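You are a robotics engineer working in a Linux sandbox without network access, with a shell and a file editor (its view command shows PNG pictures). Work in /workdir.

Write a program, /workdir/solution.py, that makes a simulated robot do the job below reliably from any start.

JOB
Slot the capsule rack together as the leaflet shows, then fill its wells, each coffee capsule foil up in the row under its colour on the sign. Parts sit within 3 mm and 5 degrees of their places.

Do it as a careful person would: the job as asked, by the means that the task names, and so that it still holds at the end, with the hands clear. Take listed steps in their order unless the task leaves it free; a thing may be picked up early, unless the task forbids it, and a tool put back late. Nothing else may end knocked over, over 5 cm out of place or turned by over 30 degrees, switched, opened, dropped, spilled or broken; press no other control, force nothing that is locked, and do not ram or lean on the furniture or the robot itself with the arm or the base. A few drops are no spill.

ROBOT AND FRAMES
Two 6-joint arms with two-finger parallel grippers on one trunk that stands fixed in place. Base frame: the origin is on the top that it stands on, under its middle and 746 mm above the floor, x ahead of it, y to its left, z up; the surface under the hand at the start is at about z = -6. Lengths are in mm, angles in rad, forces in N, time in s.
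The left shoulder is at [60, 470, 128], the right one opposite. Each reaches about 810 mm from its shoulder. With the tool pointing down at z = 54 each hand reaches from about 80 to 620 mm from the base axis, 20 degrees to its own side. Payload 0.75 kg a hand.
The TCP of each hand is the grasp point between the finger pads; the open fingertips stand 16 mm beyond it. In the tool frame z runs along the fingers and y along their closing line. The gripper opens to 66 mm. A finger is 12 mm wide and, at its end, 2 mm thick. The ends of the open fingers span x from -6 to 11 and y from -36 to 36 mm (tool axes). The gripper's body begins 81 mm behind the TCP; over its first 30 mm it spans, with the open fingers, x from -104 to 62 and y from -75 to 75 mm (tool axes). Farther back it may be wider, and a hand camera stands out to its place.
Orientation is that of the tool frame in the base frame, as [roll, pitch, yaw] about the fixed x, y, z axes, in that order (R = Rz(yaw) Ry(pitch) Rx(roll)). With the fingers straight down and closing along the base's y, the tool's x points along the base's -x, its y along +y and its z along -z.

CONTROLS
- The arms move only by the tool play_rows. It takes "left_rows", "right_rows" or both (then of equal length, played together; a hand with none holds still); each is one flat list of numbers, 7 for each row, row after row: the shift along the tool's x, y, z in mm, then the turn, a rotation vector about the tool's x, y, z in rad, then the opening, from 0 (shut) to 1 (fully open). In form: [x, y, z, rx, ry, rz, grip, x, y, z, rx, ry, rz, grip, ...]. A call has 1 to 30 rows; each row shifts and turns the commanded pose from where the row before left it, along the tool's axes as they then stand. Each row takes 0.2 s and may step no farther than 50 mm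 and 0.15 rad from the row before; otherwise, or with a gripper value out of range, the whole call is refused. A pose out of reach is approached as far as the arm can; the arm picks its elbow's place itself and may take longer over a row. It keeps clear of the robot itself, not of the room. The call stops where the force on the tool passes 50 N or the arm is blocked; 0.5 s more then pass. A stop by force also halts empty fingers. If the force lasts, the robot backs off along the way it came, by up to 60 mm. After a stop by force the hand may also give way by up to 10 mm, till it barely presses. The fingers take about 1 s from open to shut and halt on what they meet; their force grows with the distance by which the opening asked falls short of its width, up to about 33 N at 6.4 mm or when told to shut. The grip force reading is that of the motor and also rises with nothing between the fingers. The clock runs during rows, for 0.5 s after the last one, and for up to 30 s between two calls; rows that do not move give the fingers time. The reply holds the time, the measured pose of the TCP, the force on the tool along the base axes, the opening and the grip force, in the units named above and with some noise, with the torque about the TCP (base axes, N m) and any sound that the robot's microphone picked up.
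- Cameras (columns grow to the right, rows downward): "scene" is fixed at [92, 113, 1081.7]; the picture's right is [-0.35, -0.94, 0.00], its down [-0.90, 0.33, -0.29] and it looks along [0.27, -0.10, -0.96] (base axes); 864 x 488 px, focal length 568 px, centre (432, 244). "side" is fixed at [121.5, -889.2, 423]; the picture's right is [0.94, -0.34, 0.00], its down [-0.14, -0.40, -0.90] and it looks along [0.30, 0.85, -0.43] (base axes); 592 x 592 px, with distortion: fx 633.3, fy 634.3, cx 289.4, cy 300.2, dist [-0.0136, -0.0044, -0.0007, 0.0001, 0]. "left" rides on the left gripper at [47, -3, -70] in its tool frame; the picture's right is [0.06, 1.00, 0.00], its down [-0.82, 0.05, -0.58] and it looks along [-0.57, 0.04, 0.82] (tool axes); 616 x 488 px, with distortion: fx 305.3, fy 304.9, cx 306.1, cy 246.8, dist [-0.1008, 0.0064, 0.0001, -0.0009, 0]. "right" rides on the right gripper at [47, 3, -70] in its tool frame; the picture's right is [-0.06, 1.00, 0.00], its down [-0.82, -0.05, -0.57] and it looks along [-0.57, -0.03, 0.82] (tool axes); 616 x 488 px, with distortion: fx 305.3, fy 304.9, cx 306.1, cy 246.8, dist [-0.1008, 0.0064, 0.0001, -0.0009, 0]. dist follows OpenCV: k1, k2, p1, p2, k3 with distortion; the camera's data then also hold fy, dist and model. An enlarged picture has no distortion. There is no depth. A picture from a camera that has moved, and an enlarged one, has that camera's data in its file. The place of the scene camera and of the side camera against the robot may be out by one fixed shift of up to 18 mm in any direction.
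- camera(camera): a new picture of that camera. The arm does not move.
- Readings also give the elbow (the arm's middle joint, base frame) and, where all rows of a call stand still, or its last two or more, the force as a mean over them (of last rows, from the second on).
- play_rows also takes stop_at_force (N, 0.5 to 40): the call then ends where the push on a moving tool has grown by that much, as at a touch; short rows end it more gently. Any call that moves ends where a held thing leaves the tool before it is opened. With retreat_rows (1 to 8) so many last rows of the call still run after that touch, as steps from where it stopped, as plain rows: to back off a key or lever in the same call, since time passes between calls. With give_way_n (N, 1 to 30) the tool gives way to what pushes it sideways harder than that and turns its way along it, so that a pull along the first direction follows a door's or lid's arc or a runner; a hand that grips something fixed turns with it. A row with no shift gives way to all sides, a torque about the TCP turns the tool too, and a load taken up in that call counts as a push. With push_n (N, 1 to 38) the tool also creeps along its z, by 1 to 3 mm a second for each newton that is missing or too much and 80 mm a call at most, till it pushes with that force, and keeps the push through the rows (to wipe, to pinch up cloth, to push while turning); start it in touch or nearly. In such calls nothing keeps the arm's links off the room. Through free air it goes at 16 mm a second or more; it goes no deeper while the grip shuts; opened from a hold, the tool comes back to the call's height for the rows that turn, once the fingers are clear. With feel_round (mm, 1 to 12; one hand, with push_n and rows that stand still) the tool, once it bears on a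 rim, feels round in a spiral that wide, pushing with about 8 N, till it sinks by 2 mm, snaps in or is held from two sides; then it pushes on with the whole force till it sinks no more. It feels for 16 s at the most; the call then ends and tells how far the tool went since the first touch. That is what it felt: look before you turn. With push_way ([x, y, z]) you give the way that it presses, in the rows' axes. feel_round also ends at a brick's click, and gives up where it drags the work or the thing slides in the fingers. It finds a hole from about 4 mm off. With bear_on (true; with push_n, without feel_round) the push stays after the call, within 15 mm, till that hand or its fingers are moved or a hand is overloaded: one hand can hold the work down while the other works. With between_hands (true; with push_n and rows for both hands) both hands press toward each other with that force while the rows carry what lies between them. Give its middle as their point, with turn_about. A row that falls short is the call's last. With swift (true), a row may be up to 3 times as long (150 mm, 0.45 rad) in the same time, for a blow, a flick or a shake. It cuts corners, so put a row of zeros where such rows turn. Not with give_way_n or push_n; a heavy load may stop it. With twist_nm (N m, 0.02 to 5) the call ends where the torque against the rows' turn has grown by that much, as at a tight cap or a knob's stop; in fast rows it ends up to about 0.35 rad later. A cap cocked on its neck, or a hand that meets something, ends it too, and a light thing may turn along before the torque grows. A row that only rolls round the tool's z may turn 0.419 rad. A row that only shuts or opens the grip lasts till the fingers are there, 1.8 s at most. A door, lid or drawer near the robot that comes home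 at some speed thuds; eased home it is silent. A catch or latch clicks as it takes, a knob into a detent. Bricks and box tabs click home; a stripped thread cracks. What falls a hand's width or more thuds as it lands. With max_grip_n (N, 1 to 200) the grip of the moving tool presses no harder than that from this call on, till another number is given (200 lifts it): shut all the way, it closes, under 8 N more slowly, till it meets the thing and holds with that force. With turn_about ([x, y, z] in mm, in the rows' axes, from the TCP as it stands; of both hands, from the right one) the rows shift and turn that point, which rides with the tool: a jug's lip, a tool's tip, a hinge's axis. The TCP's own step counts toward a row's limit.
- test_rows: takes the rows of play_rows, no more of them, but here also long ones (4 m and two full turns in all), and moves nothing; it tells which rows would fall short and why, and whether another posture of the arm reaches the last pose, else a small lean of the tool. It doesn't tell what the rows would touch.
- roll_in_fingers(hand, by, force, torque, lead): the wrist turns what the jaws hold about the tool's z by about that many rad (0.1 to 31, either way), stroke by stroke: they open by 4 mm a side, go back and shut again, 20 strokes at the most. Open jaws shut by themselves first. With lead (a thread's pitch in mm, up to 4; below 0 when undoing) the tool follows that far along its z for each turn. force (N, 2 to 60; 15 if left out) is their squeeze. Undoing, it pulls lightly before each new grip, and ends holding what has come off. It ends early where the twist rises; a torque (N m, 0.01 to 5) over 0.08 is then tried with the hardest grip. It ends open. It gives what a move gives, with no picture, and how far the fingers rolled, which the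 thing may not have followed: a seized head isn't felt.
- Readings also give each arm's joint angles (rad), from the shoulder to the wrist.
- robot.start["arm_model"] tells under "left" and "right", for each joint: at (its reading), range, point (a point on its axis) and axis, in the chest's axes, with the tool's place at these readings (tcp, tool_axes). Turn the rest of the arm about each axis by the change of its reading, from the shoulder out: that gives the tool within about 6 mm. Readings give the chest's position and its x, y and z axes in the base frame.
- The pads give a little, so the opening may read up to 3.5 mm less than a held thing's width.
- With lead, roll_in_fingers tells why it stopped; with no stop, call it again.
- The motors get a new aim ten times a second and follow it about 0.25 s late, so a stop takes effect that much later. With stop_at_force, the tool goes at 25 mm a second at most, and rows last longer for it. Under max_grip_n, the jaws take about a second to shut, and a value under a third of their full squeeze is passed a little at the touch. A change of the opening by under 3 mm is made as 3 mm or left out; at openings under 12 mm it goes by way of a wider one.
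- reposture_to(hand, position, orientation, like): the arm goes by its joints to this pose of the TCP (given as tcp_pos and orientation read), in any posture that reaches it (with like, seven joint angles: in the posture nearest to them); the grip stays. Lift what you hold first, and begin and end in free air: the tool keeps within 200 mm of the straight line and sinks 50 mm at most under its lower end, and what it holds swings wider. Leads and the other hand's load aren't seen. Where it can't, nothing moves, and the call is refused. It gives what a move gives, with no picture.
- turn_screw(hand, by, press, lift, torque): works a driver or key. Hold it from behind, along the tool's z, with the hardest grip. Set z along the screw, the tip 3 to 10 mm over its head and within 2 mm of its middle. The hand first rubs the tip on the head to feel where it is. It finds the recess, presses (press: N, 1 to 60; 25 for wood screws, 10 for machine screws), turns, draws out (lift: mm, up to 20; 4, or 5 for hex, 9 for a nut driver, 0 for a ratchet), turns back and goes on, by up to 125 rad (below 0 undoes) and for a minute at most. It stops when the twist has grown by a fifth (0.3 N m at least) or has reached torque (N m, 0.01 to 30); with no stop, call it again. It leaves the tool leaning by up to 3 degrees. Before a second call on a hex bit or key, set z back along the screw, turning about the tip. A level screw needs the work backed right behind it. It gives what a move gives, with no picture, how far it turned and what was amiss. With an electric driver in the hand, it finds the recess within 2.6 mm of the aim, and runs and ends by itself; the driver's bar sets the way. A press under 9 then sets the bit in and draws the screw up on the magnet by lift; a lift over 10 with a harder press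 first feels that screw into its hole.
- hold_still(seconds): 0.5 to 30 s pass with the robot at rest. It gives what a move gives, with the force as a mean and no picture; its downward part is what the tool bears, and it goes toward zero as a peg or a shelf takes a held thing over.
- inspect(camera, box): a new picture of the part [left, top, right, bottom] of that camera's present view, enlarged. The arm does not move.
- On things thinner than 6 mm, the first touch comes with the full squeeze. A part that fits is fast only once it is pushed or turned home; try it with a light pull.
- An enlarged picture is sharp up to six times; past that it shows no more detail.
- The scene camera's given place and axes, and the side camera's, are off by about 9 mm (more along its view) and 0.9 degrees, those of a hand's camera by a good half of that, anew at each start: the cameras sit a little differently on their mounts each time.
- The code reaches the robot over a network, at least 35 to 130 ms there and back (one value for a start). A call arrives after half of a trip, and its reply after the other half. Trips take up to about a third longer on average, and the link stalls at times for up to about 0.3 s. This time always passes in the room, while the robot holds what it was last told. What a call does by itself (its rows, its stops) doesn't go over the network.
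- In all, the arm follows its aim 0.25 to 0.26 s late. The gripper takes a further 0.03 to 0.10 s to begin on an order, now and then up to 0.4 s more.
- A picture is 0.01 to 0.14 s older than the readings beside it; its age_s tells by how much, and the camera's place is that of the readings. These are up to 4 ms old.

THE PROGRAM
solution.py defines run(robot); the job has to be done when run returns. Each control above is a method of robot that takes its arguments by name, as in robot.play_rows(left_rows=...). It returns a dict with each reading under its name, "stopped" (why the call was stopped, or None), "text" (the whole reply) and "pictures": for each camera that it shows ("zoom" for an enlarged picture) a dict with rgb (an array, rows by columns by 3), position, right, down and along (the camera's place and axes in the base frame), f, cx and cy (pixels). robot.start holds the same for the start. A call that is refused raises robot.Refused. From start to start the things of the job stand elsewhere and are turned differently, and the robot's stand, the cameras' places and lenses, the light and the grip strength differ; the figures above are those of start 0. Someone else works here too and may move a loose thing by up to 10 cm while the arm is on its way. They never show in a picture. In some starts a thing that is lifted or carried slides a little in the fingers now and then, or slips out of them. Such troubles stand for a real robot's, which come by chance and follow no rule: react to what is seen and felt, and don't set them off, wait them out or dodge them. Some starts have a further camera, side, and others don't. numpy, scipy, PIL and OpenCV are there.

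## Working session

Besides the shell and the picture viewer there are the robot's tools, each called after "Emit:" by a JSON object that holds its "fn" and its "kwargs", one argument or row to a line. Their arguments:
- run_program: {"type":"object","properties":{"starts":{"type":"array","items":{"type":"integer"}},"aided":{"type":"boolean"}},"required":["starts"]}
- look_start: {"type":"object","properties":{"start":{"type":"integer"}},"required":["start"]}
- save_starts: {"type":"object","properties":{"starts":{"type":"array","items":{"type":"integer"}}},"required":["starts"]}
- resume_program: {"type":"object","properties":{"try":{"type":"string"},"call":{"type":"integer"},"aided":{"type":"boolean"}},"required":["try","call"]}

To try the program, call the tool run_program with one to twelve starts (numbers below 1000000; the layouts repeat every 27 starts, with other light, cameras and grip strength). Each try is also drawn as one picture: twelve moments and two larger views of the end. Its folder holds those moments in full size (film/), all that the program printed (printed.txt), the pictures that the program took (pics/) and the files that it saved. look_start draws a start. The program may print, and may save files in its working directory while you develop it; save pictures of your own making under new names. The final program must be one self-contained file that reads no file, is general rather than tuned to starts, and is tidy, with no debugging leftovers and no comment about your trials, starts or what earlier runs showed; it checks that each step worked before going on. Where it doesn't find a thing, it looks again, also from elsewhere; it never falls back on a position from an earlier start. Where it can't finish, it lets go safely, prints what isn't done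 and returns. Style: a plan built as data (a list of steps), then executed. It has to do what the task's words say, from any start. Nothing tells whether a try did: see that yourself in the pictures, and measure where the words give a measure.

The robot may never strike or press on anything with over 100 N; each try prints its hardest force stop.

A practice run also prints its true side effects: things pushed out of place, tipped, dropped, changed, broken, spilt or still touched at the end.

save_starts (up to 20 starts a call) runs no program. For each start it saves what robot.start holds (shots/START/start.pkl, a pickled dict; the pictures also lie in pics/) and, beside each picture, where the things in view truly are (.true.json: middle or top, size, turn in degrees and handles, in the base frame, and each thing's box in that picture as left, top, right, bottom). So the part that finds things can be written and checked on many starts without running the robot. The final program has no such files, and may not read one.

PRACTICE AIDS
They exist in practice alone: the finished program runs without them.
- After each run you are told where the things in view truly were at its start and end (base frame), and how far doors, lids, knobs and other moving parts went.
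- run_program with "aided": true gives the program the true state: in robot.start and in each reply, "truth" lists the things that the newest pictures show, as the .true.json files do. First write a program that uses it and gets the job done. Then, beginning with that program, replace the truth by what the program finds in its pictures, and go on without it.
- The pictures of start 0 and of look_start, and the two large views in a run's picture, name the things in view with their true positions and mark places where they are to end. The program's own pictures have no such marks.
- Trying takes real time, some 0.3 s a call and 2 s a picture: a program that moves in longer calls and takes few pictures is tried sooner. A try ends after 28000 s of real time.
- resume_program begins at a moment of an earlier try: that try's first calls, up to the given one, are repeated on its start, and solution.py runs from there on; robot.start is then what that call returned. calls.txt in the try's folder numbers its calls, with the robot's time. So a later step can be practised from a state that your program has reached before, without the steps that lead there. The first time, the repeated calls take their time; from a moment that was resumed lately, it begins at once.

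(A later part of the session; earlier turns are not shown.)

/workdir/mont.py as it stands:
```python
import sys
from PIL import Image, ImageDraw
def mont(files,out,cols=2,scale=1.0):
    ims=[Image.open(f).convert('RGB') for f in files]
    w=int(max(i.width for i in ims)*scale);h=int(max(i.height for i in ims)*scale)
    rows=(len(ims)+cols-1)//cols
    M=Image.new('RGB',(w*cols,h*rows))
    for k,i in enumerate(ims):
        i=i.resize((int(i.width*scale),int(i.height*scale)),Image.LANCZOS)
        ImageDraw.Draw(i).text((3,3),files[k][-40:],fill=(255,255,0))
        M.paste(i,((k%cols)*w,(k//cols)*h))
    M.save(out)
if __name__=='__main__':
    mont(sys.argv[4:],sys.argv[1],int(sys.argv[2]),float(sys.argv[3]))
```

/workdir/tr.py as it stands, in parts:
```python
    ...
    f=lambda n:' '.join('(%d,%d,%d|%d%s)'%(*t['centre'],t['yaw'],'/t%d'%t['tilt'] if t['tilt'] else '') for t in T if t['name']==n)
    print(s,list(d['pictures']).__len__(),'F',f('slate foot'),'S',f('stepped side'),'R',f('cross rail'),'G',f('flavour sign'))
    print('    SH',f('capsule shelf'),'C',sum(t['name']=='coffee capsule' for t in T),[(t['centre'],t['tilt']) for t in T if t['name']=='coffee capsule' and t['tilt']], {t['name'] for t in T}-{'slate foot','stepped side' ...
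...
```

View /workdir/v/a.png

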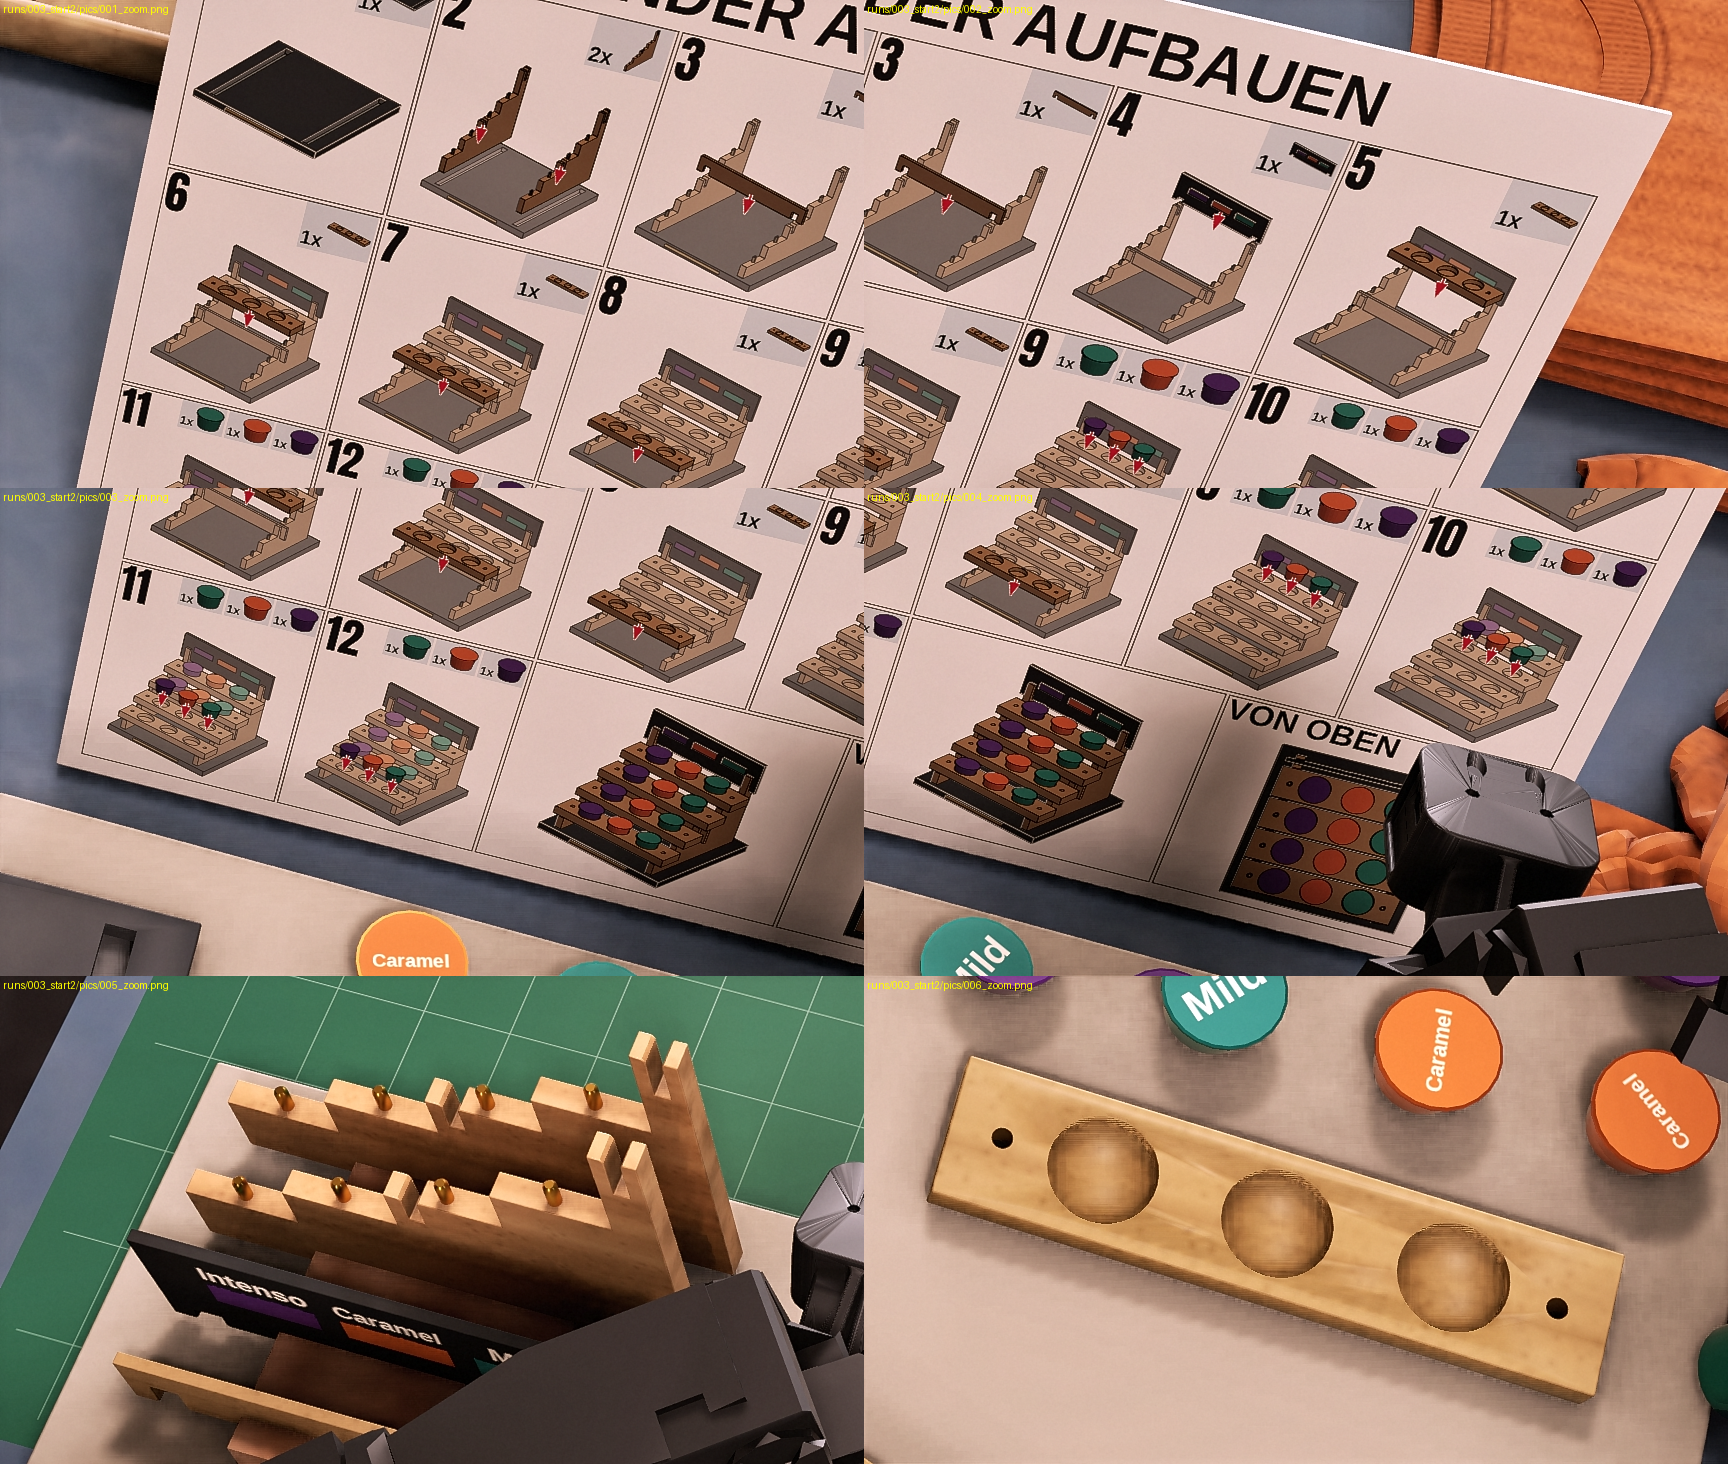

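View /workdir/runs/003_start2/film.png

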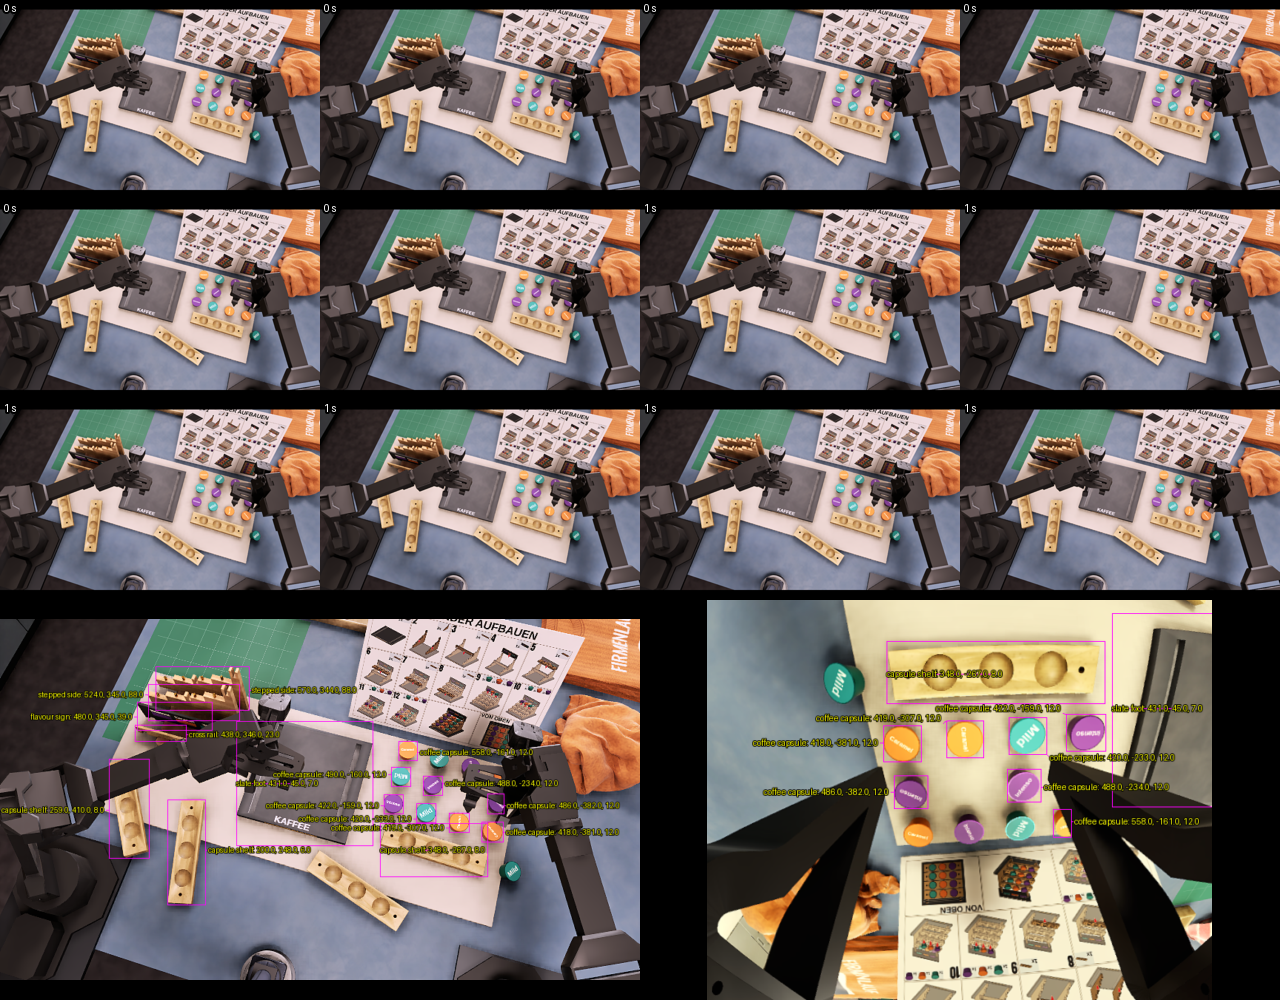

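```bash
cd /workdir; cat > solution.py <<'E'
import time, os, sys
import numpy as np
def run(robot):
    print(os.getcwd(), os.cpu_count(), sys.version)
    def show(tag,r,t0):
        print(tag,'real %.2f'%(time.time()-t0),'t',r['time'],r['left_tcp_pos'],r['left_orientation'],r['left_joint angles'],r['left_force'],r['left_gripper_width'],r['stopped'],list(r['pictures']))
    def go(tag,rows,**k):
        t0=time.time(); r=robot.play_rows(left_rows=[float(x) for x in np.ravel(rows)],**k); show(tag,r,t0); return r
    show('start',robot.start,time.time())
    r=go('zero',[[0,0,0,0,0,0,1]]); print(r['text']); print(list(r))
    for i in range(2): go('zero',[[0,0,0,0,0,0,1]])
    for i in range(8): go('y+1',[[0,1,0,0,0,0,1]])
    for i in range(12): go('y-1',[[0,-1,0,0,0,0,1]])
    for i in range(8): go('z+1',[[0,0,1,0,0,0,1]])
    for i in range(12): go('z-1',[[0,0,-1,0,0,0,1]])
    for i in range(8): go('x+1',[[1,0,0,0,0,0,1]])
    go('up100',[[0,0,-25,0,0,0,1]]*4)
    go('zero',[[0,0,0,0,0,0,1]]*5)
    go('dn100',[[0,0,25,0,0,0,1]]*4)
    go('zero',[[0,0,0,0,0,0,1]]*5)
    go('y100',[[0,25,0,0,0,0,1]]*3)
    go('zero',[[0,0,0,0,0,0,1]]*30)
    go('y-100',[[0,-25,0,0,0,0,1]]*3)
    go('zero',[[0,0,0,0,0,0,1]]*5)
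    t0=time.time(); r=robot.hold_still(seconds=3); show('hold',r,t0)
    t0=time.time(); r=robot.test_rows(left_rows=[-300,0,0,0,0,0,1]); print(r['text'],list(r),time.time()-t0)
    t0=time.time(); r=robot.camera(camera='left'); print(r['text'],list(r),time.time()-t0)
    t0=time.time(); r=robot.inspect(camera='left',box=[0,0,616,488]); print(r['text'],list(r),time.time()-t0)
    print({k:(v if k!='rgb' else v.shape) for k,v in r['pictures']['zoom'].items()})
    go('shut',[[0,0,0,0,0,0,0]])
    t0=time.time(); r=robot.camera(camera='left'); print(r['text'],list(r),time.time()-t0)
    t0=time.time(); r=robot.inspect(camera='left',box=[200,100,400,260]); print(r['text'],list(r),time.time()-t0)
    t0=time.time(); r=robot.reposture_to(hand='left',position=[300,480,300],orientation=[3.14,0,3.14]); show('rep',r,t0); print(r['text'])
    t0=time.time(); r=robot.camera(camera='scene'); print(r['text'],list(r),time.time()-t0)
E
```

```text
(no output)
```

Emit:
{"fn": "run_program", "kwargs": {
  "starts": [2]
}}

```text
start 2: the program ran to its end; ended at 66 s after 68 calls; force stops 0; side effects: none; picture: runs/004_start2/film.png
truly, at the start (base frame, mm): slate foot middle [431.0, 45.0, 7.0], turned -90.0 degrees; stepped side middle [570.0, 344.0, 88.0], turned -91.0 degrees; stepped side middle [524.0, 345.0, 88.0], turned -91.0 degrees; cross rail middle [438.0, 346.0, 23.0], turned -91.0 degrees; flavour sign middle [480.0, 345.0, 39.0], turned -91.0 degrees; capsule shelf middle [259.0, 410.0, 8.0], turned 32.0 degrees; coffee capsule middle [422.0, -159.0, 12.0], turned -91.0 degrees; coffee capsule middle [419.0, -307.0, 12.0], turned 3.0 degrees; coffee capsule middle [420.0, -233.0, 12.0], turned -44.0 degrees; capsule shelf middle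 [200.0, 248.0, 6.0], turned 13.0 degrees; coffee capsule middle [488.0, -234.0, 12.0], turned 144.0 degrees; coffee capsule middle [558.0, -161.0, 12.0], turned -75.0 degrees; coffee capsule middle [490.0, -160.0, 12.0], turned 97.0 degrees; capsule shelf middle [348.0, -267.0, 8.0], turned -92.0 degrees; coffee capsule middle [486.0, -382.0, 12.0], turned -122.0 degrees; coffee capsule middle [418.0, -381.0, 12.0], turned 50.0 degrees
truly, at the end (base frame, mm): slate foot middle [431.0, 45.0, 7.0], turned -90.0 degrees; stepped side middle [570.0, 344.0, 88.0], turned -91.0 degrees; stepped side middle [524.0, 345.0, 88.0], turned -91.0 degrees; cross rail middle [438.0, 346.0, 23.0], turned -91.0 degrees; flavour sign middle [480.0, 345.0, 39.0], turned -91.0 degrees; capsule shelf middle [259.0, 410.0, 8.0], turned 32.0 degrees; coffee capsule middle [422.0, -159.0, 12.0], turned -91.0 degrees; coffee capsule middle [419.0, -307.0, 12.0], turned 3.0 degrees; coffee capsule middle [420.0, -233.0, 12.0], turned -44.0 degrees; capsule shelf middle [200.0, 248.0, 6.0], turned 13.0 degrees; coffee capsule middle [488.0, -234.0, 12.0], turned 144.0 degrees; coffee capsule middle [558.0, -161.0, 12.0], turned -75.0 degrees; coffee capsule middle [490.0, -160.0, 12.0], turned 97.0 degrees; capsule shelf middle [348.0, -267.0, 8.0], turned -92.0 degrees; coffee capsule middle [486.0, -382.0, 12.0], turned -122.0 degrees; coffee capsule middle [418.0, -381.0, 12.0], turned 50.0 degrees
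 168.2, 208.8] [3.119, -0.021, -3.142] [0.836, 0.182, 0.0, 1.403, 0.0, 1.588, 0.834] [7.2, -7.3, 3.6] 66.0 None []
y-100 real 0.97 t 56.2 [331.3, 99.8, 219.5] [3.136, -0.004, 3.14] [0.939, 0.361, 0.0, 1.103, 0.0, 1.682, 0.935] [-6.5, 8.3, -4.5] 66.0 None []
zero real 0.90 t 57.8 [331.6, 98.8, 219.7] [3.138, -0.002, 3.14] [0.939, 0.365, 0.0, 1.098, 0.0, 1.684, 0.937] [-5.6, 9.2, -6.0] 66.0 None []
hold real 1.92 t 61.4 [331.6, 98.8, 219.7] [3.138, -0.002, 3.14] [0.939, 0.365, 0.0, 1.098, 0.0, 1.684, 0.937] [-7.5, 9.7, -5.1] 66.0 None []
left hand would fall short: row 1 (row 1: the arm is stretched; short by 192.0 mm and 0.0 rad; no clear posture reaches the last pose from here) ['stopped', 'text', 'left hand would fall short', 'pictures'] 0.3317101001739502
taken ['stopped', 'text', 'taken', 'pictures'] 0.6511003971099854
0.76 times; it has an f, cx and cy of its own ['stopped', 'text', '0.76 times; it has an f, cx and cy of its own', 'pictures'] 0.6292924880981445
{'position': array([283.5,  95.9, 290.8]), 'right': array([-0.0596,  0.9982,  0.0041]), 'down': array([0.8181, 0.0466, 0.5733]), 'along': array([ 0.572 ,  0.0375, -0.8194]), 'f': 230.9, 'cx': 301.9, 'cy': 247.8, 'age_s': 0.026, 'rgb': (488, 616, 3)}
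shut real 0.94 t 63.4 [330.9, 98.5, 219.7] [3.136, -0.002, 3.14] [0.941, 0.365, 0.0, 1.098, 0.0, 1.684, 0.937] [-3.4, 5.4, -2.4] 0.0 None []
taken ['stopped', 'text', 'taken', 'pictures'] 0.7344546318054199
2.94 times; it has an f, cx and cy of its own ['stopped', 'text', '2.94 times; it has an f, cx and cy of its own', 'pictures'] 0.6044912338256836
rep real 1.42 t 65.5 [305.3, 479.1, 295.5] [-3.14, -0.014, 3.138] [-0.038, -0.342, 0.0, 1.695, 0.0, 1.803, -0.042] [5.2, -0.2, 3.5] 0.0 None []
time: 65.5
left_tcp_pos: [305.3, 479.1, 295.5]
left_orientation: [-3.14, -0.014, 3.138]
left_force: [5.2, -0.2, 3.5]
left_ft_torque: [-0.03, -0.24, 0.04]
left_gripper_width: 0.0
left_grip_force: 26.1
left_joint angles: [-0.038, -0.342, 0.0, 1.695, 0.0, 1.803, -0.042]
left_elbow: [16.0, 468.1, 431.0]
right_tcp_pos: [377.6, -309.3, 233.6]
right_orientation: [-3.133, -0.009, 3.141]
right_force: [-0.9, -0.1, -1.7]
right_ft_torque: [0.07, 0.04, 0.0]
right_gripper_width: 66.0
right_grip_force: 0.0
right_joint angles: [0.471, -0.003, 0.0, 1.557, -0.003, 1.6, 0.469]
right_elbow: [112.0, -443.1, 428.0]
chest position: [-0.2, 0.2, 127.9]
chest axes: [[1.0, 0.0001, 0.0], [-0.0001, 1.0, 0.0], [0.0, 0.0, 1.0]]
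taken ['stopped', 'text', 'taken', 'pictures'] 0.7084701061248779
```

```bash
cd /workdir; d=$(ls -d runs/* | tail -1); cat $d/printed.txt; ls $d/pics
```

```text
/workdir/runs/004_start2 2 3.13.15 (main, Aug  5 2026, 12:25:43) [GCC 15.3.0]
start real 0.00 t 0.0 [340.3, 98.8, 211.5] [3.13, -0.009, 3.14] [0.925, 0.391, 0.0, 1.084, 0.0, 1.681, 0.922] [1.5, -0.1, -0.2] 66.0 None ['scene', 'right', 'left', 'side']
zero real 0.54 t 0.8 [340.0, 99.2, 211.5] [3.128, -0.009, 3.14] [0.925, 0.391, 0.0, 1.084, 0.0, 1.684, 0.922] [-4.7, 5.6, -5.0] 66.0 None []
time: 0.8
left_tcp_pos: [340.0, 99.2, 211.5]
left_orientation: [3.128, -0.009, 3.14]
left_force: [-4.7, 5.6, -5.0]
left_mean force: [-3.51, 5.02, -3.63]
left_ft_torque: [-0.23, -0.06, 0.02]
left_gripper_width: 66.0
left_grip_force: 0.0
left_joint angles: [0.925, 0.391, 0.0, 1.084, 0.0, 1.684, 0.922]
left_elbow: [161.8, 335.1, 382.9]
right_tcp_pos: [377.6, -309.4, 233.6]
right_orientation: [-3.133, -0.009, 3.141]
right_force: [0.7, -0.9, 0.5]
right_mean force: [0.02, -0.17, 0.08]
right_ft_torque: [0.06, 0.02, 0.0]
right_gripper_width: 66.0
right_grip_force: 0.1
right_joint angles: [0.471, -0.003, 0.0, 1.557, -0.003, 1.6, 0.469]
right_elbow: [112.0, -443.1, 428.0]
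left joints allow a turn about the tool's z of: [3.84, -2.094]
chest position: [-0.2, 0.2, 127.9]
chest axes: [[1.0, 0.0, 0.0], [0.0, 1.0, 0.0], [0.0, 0.0, 1.0]]
['stopped', 'text', 'time', 'left_tcp_pos', 'left_orientation', 'left_force', 'left_mean force', 'left_ft_torque', 'left_gripper_width', 'left_grip_force', 'left_joint angles', 'left_elbow', 'right_tcp_pos', 'right_orientation', 'right_force', 'right_mean force', 'right_ft_torque', 'right_gripper_width', 'right_grip_force', 'right_joint angles', 'right_elbow', "left joints allow a turn about the tool's z of", 'chest position', 'chest axes', 'pictures']
zero real 0.51 t 1.6 [340.0, 99.2, 211.5] [3.128, -0.009, 3.14] [0.925, 0.391, 0.0, 1.084, 0.0, 1.684, 0.922] [-4.7, 5.4, -5.1] 66.0 None []
zero real 0.50 t 2.4 [340.0, 99.2, 211.5] [3.128, -0.009, 3.14] [0.925, 0.391, 0.0, 1.084, 0.0, 1.684, 0.922] [-4.7, 6.3, -4.2] 66.0 None []
y+1 real 0.50 t 3.2 [340.1, 99.2, 211.5] [3.128, -0.009, 3.14] [0.925, 0.391, 0.0, 1.084, 0.0, 1.684, 0.922] [1.6, -2.5, 1.5] 66.0 None []
y+1 real 0.52 t 4.0 [340.1, 99.9, 210.3] [3.126, -0.01, 3.142] [0.923, 0.391, 0.0, 1.087, 0.0, 1.682, 0.922] [3.2, -6.4, 4.3] 66.0 None []
y+1 real 0.50 t 4.8 [340.4, 100.6, 208.2] [3.122, -0.012, -3.142] [0.922, 0.391, 0.0, 1.096, 0.0, 1.677, 0.92] [5.2, -7.1, 4.1] 66.0 None []
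y+1 real 0.49 t 5.6 [340.4, 101.0, 207.3] [3.122, -0.014, -3.142] [0.922, 0.391, 0.0, 1.098, 0.0, 1.677, 0.92] [6.3, -8.7, 4.6] 66.0 None []
y+1 real 0.81 t 6.4 [341.3, 102.1, 206.0] [3.119, -0.016, -3.141] [0.918, 0.391, 0.0, 1.103, 0.0, 1.676, 0.918] [6.5, -9.0, 5.2] 66.0 None []
y+1 real 0.47 t 7.2 [341.2, 103.4, 203.7] [3.116, -0.019, 3.142] [0.916, 0.391, 0.0, 1.11, 0.0, 1.674, 0.916] [7.5, -9.8, 3.5] 66.0 None []
y+1 real 0.47 t 8.0 [341.2, 103.4, 203.6] [3.116, -0.019, 3.142] [0.916, 0.391, 0.0, 1.11, 0.0, 1.674, 0.916] [7.1, -10.2, 4.0] 66.0 None []
y+1 real 0.49 t 8.8 [341.2, 104.9, 202.6] [3.112, -0.021, -3.141] [0.915, 0.389, 0.0, 1.119, 0.0, 1.672, 0.915] [8.1, -11.2, 4.3] 66.0 None []
y-1 real 0.48 t 9.6 [341.1, 105.0, 202.5] [3.112, -0.021, -3.141] [0.915, 0.387, 0.0, 1.119, 0.0, 1.672, 0.915] [4.6, -6.3, 0.8] 66.0 None []
y-1 real 0.48 t 10.4 [341.1, 105.0, 202.5] [3.112, -0.021, -3.141] [0.915, 0.387, 0.0, 1.119, 0.0, 1.672, 0.915] [2.2, -1.7, -2.7] 66.0 None []
y-1 real 0.48 t 11.2 [341.1, 104.9, 202.6] [3.112, -0.021, -3.141] [0.915, 0.387, 0.0, 1.119, 0.0, 1.672, 0.915] [-1.5, 2.6, -4.8] 66.0 None []
y-1 real 0.67 t 12.1 [341.2, 104.6, 203.3] [3.114, -0.021, -3.141] [0.915, 0.387, 0.0, 1.117, 0.0, 1.672, 0.915] [-2.2, 3.7, -3.6] 66.0 None []
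y-1 real 0.48 t 12.9 [340.8, 103.4, 204.3] [3.117, -0.018, 3.14] [0.918, 0.387, 0.0, 1.114, 0.0, 1.672, 0.915] [-2.8, 4.2, -4.6] 66.0 None []
y-1 real 0.50 t 13.7 [341.3, 102.4, 206.5] [3.123, -0.014, 3.14] [0.918, 0.387, 0.0, 1.107, 0.0, 1.672, 0.915] [-3.5, 5.1, -4.7] 66.0 None []
y-1 real 0.50 t 14.5 [341.9, 101.7, 208.4] [3.126, -0.011, 3.14] [0.918, 0.387, 0.0, 1.1, 0.0, 1.674, 0.916] [-3.7, 6.9, -5.0] 66.0 None []
y-1 real 0.51 t 15.3 [341.1, 100.7, 210.1] [3.128, -0.009, 3.14] [0.92, 0.387, 0.0, 1.093, 0.0, 1.677, 0.918] [-5.2, 7.1, -5.0] 66.0 None []
y-1 real 0.51 t 16.1 [341.2, 100.6, 211.2] [3.129, -0.009, 3.14] [0.92, 0.387, 0.0, 1.091, 0.0, 1.679, 0.918] [-5.2, 7.9, -5.4] 66.0 None []
y-1 real 0.52 t 16.9 [341.5, 99.3, 213.0] [3.135, -0.005, 3.14] [0.922, 0.387, 0.0, 1.084, 0.0, 1.679, 0.918] [-6.9, 8.7, -5.6] 66.0 None []
y-1 real 0.71 t 17.7 [341.5, 99.3, 213.0] [3.135, -0.005, 3.14] [0.922, 0.387, 0.0, 1.082, 0.0, 1.679, 0.918] [-5.6, 9.1, -5.8] 66.0 None []
y-1 real 0.51 t 18.5 [340.6, 97.9, 214.8] [3.136, -0.003, 3.14] [0.925, 0.389, 0.0, 1.077, 0.0, 1.682, 0.922] [-7.9, 10.4, -5.4] 66.0 None []
z+1 real 0.52 t 19.3 [340.4, 97.7, 214.6] [3.136, -0.003, 3.14] [0.925, 0.389, 0.0, 1.077, 0.0, 1.682, 0.922] [-4.0, 5.5, -1.5] 66.0 None []
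z+1 real 0.51 t 20.1 [340.4, 97.7, 214.6] [3.136, -0.003, 3.14] [0.925, 0.389, 0.0, 1.077, 0.0, 1.682, 0.922] [-4.8, 6.2, -1.6] 66.0 None []
z+1 real 0.57 t 20.9 [340.7, 97.4, 212.7] [3.133, -0.005, 3.14] [0.925, 0.393, 0.0, 1.077, 0.0, 1.682, 0.922] [-4.9, 8.7, -3.2] 66.0 None []
z+1 real 0.55 t 21.7 [341.0, 97.0, 212.6] [3.135, -0.003, 3.14] [0.925, 0.393, 0.0, 1.077, 0.0, 1.679, 0.922] [-1.5, 2.3, 0.1] 66.0 None []
z+1 real 0.54 t 22.5 [341.1, 96.4, 212.7] [3.138, -0.002, 3.14] [0.925, 0.393, 0.0, 1.077, 0.0, 1.677, 0.923] [0.7, 0.2, 2.6] 66.0 None []
z+1 real 0.70 t 23.3 [341.4, 95.9, 212.7] [3.14, 0.0, 3.14] [0.925, 0.393, 0.0, 1.077, 0.0, 1.674, 0.923] [2.1, -3.2, 3.6] 66.0 None []
z+1 real 0.52 t 24.1 [341.6, 96.0, 212.5] [3.14, 0.0, 3.14] [0.925, 0.393, 0.0, 1.077, 0.0, 1.674, 0.923] [0.7, -0.3, 3.6] 66.0 None []
z+1 real 0.54 t 24.9 [341.2, 96.0, 210.3] [3.138, -0.002, 3.14] [0.925, 0.393, 0.0, 1.084, 0.0, 1.669, 0.923] [2.8, -2.4, 4.0] 66.0 None []
z-1 real 0.51 t 25.8 [341.2, 96.1, 210.2] [3.138, -0.002, 3.14] [0.925, 0.393, 0.0, 1.086, 0.0, 1.669, 0.923] [2.7, -3.1, 3.9] 66.0 None []
z-1 real 0.53 t 26.6 [341.2, 96.1, 210.2] [3.138, -0.002, 3.14] [0.925, 0.393, 0.0, 1.086, 0.0, 1.669, 0.923] [-0.4, 1.7, 1.6] 66.0 None []
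z-1 real 0.52 t 27.4 [340.6, 95.7, 210.2] [3.138, -0.002, 3.14] [0.927, 0.393, 0.0, 1.086, 0.0, 1.669, 0.925] [-1.3, 2.6, 0.0] 66.0 None []
z-1 real 0.52 t 28.2 [340.3, 96.0, 210.2] [3.136, -0.003, 3.14] [0.927, 0.393, 0.0, 1.086, 0.0, 1.67, 0.925] [-4.3, 7.1, -4.2] 66.0 None []
z-1 real 0.68 t 29.0 [340.0, 96.5, 210.5] [3.135, -0.005, 3.14] [0.927, 0.393, 0.0, 1.084, 0.0, 1.674, 0.925] [-6.8, 8.8, -5.2] 66.0 None []
z-1 real 0.51 t 29.8 [340.5, 96.2, 211.8] [3.136, -0.004, 3.14] [0.927, 0.393, 0.0, 1.079, 0.0, 1.676, 0.925] [-7.7, 9.7, -6.0] 66.0 None []
z-1 real 0.52 t 30.6 [340.3, 96.5, 212.3] [3.135, -0.003, 3.14] [0.927, 0.393, 0.0, 1.077, 0.0, 1.679, 0.925] [-6.3, 9.2, -4.1] 66.0 None []
z-1 real 0.53 t 31.4 [340.0, 96.6, 213.6] [3.135, -0.003, 3.14] [0.927, 0.394, 0.0, 1.073, 0.0, 1.682, 0.925] [-7.3, 9.1, -6.2] 66.0 None []
z-1 real 0.53 t 32.2 [340.0, 96.7, 213.7] [3.135, -0.005, 3.14] [0.927, 0.394, 0.0, 1.073, 0.0, 1.684, 0.925] [-5.8, 8.4, -5.9] 66.0 None []
z-1 real 0.55 t 33.0 [339.9, 96.9, 214.9] [3.135, -0.003, 3.14] [0.927, 0.394, 0.0, 1.07, 0.0, 1.688, 0.925] [-7.0, 8.0, -6.0] 66.0 None []
z-1 real 0.53 t 33.8 [339.7, 97.0, 216.6] [3.135, -0.005, 3.14] [0.927, 0.394, 0.0, 1.063, 0.0, 1.693, 0.925] [-7.1, 7.8, -5.0] 66.0 None []
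z-1 real 0.70 t 34.6 [339.6, 97.2, 217.7] [3.133, -0.005, 3.14] [0.927, 0.394, 0.0, 1.059, 0.0, 1.698, 0.925] [-5.3, 8.3, -5.4] 66.0 None []
x+1 real 0.51 t 35.4 [339.6, 97.2, 217.7] [3.133, -0.005, 3.14] [0.927, 0.394, 0.0, 1.059, 0.0, 1.698, 0.925] [-3.9, 5.1, -2.4] 66.0 None []
x+1 real 0.59 t 36.4 [339.1, 96.7, 217.7] [3.133, -0.005, 3.14] [0.93, 0.393, 0.0, 1.059, 0.0, 1.698, 0.927] [-1.4, 3.3, -0.6] 66.0 None []
x+1 real 0.48 t 37.2 [338.7, 96.4, 217.7] [3.133, -0.005, 3.14] [0.93, 0.393, 0.0, 1.059, 0.0, 1.698, 0.927] [2.3, -2.0, 2.2] 66.0 None []
x+1 real 0.51 t 38.0 [337.7, 96.0, 217.6] [3.133, -0.005, 3.14] [0.932, 0.393, 0.0, 1.059, 0.0, 1.698, 0.929] [1.6, -1.8, 1.7] 66.0 None []
x+1 real 0.47 t 38.8 [336.5, 95.1, 217.7] [3.133, -0.005, 3.14] [0.935, 0.393, 0.0, 1.059, 0.0, 1.698, 0.934] [2.8, -3.9, 3.5] 66.0 None []
x+1 real 0.50 t 39.6 [335.6, 95.8, 215.3] [3.128, -0.009, 3.14] [0.935, 0.393, 0.0, 1.068, 0.0, 1.696, 0.934] [4.6, -6.6, 3.6] 66.0 None []
x+1 real 0.72 t 40.4 [335.4, 95.8, 213.4] [3.126, -0.011, 3.14] [0.937, 0.393, 0.0, 1.075, 0.0, 1.693, 0.934] [5.3, -7.6, 4.6] 66.0 None []
x+1 real 0.48 t 41.2 [334.2, 95.0, 213.4] [3.126, -0.011, 3.14] [0.939, 0.393, 0.0, 1.075, 0.0, 1.693, 0.937] [2.8, -3.2, 2.1] 66.0 None []
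up100 real 0.87 t 42.6 [332.9, 95.5, 314.9] [3.137, -0.002, 3.14] [0.941, 0.611, 0.0, 0.339, 0.0, 2.199, 0.939] [-5.3, 8.4, -5.5] 66.0 None []
zero real 0.92 t 44.2 [333.0, 95.3, 315.1] [3.138, -0.002, 3.14] [0.941, 0.616, 0.0, 0.326, 0.0, 2.204, 0.939] [-5.3, 7.5, -6.0] 66.0 None []
dn100 real 0.91 t 45.6 [333.9, 92.9, 204.9] [3.11, -0.023, -3.141] [0.942, 0.414, 0.0, 1.073, 0.0, 1.695, 0.942] [7.9, -11.1, 3.8] 66.0 None []
zero real 1.14 t 47.2 [333.9, 92.8, 204.8] [3.114, -0.021, -3.141] [0.942, 0.41, 0.0, 1.077, 0.0, 1.689, 0.942] [7.1, -11.3, 4.6] 66.0 None []
y100 real 0.77 t 48.4 [332.5, 167.4, 209.1] [3.119, -0.019, -3.142] [0.838, 0.183, 0.0, 1.4, 0.0, 1.59, 0.836] [6.1, -7.8, 3.4] 66.0 None []
zero real 3.54 t 55.0 [332.4, 168.2, 208.8] [3.119, -0.021, -3.142] [0.836, 0.182, 0.0, 1.403, 0.0, 1.588, 0.834] [7.2, -7.3, 3.6] 66.0 None []
y-100 real 0.97 t 56.2 [331.3, 99.8, 219.5] [3.136, -0.004, 3.14] [0.939, 0.361, 0.0, 1.103, 0.0, 1.682, 0.935] [-6.5, 8.3, -4.5] 66.0 None []
zero real 0.90 t 57.8 [331.6, 98.8, 219.7] [3.138, -0.002, 3.14] [0.939, 0.365, 0.0, 1.098, 0.0, 1.684, 0.937] [-5.6, 9.2, -6.0] 66.0 None []
hold real 1.92 t 61.4 [331.6, 98.8, 219.7] [3.138, -0.002, 3.14] [0.939, 0.365, 0.0, 1.098, 0.0, 1.684, 0.937] [-7.5, 9.7, -5.1] 66.0 None []
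left hand would fall short: row 1 (row 1: the arm is stretched; short by 192.0 mm and 0.0 rad; no clear posture reaches the last pose from here) ['stopped', 'text', 'left hand would fall short', 'pictures'] 0.3317101001739502
taken ['stopped', 'text', 'taken', 'pictures'] 0.6511003971099854
0.76 times; it has an f, cx and cy of its own ['stopped', 'text', '0.76 times; it has an f, cx and cy of its own', 'pictures'] 0.6292924880981445
{'position': array([283.5,  95.9, 290.8]), 'right': array([-0.0596,  0.9982,  0.0041]), 'down': array([0.8181, 0.0466, 0.5733]), 'along': array([ 0.572 ,  0.0375, -0.8194]), 'f': 230.9, 'cx': 301.9, 'cy': 247.8, 'age_s': 0.026, 'rgb': (488, 616, 3)}
shut real 0.94 t 63.4 [330.9, 98.5, 219.7] [3.136, -0.002, 3.14] [0.941, 0.365, 0.0, 1.098, 0.0, 1.684, 0.937] [-3.4, 5.4, -2.4] 0.0 None []
taken ['stopped', 'text', 'taken', 'pictures'] 0.7344546318054199
2.94 times; it has an f, cx and cy of its own ['stopped', 'text', '2.94 times; it has an f, cx and cy of its own', 'pictures'] 0.6044912338256836
rep real 1.42 t 65.5 [305.3, 479.1, 295.5] [-3.14, -0.014, 3.138] [-0.038, -0.342, 0.0, 1.695, 0.0, 1.803, -0.042] [5.2, -0.2, 3.5] 0.0 None []
time: 65.5
left_tcp_pos: [305.3, 479.1, 295.5]
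left_orientation: [-3.14, -0.014, 3.138]
left_force: [5.2, -0.2, 3.5]
left_ft_torque: [-0.03, -0.24, 0.04]
left_gripper_width: 0.0
left_grip_force: 26.1
left_joint angles: [-0.038, -0.342, 0.0, 1.695, 0.0, 1.803, -0.042]
left_elbow: [16.0, 468.1, 431.0]
right_tcp_pos: [377.6, -309.3, 233.6]
right_orientation: [-3.133, -0.009, 3.141]
right_force: [-0.9, -0.1, -1.7]
right_ft_torque: [0.07, 0.04, 0.0]
right_gripper_width: 66.0
right_grip_force: 0.0
right_joint angles: [0.471, -0.003, 0.0, 1.557, -0.003, 1.6, 0.469]
right_elbow: [112.0, -443.1, 428.0]
chest position: [-0.2, 0.2, 127.9]
chest axes: [[1.0, 0.0001, 0.0], [-0.0001, 1.0, 0.0], [0.0, 0.0, 1.0]]
taken ['stopped', 'text', 'taken', 'pictures'] 0.7084701061248779
000_left.json
000_left.png
000_right.json
000_right.png
000_scene.json
000_scene.png
000_side.json
000_side.png
072_left.json
072_left.png
073_zoom.json
073_zoom.png
075_left.json
075_left.png
076_zoom.json
076_zoom.png
078_scene.json
078_scene.png
```

```bash
cd /workdir; d=runs/004_start2/pics; python3 mont.py v/a.png 2 1 $d/072_left.png $d/073_zoom.png $d/075_left.png $d/076_zoom.png
```

```text
(no output)
```

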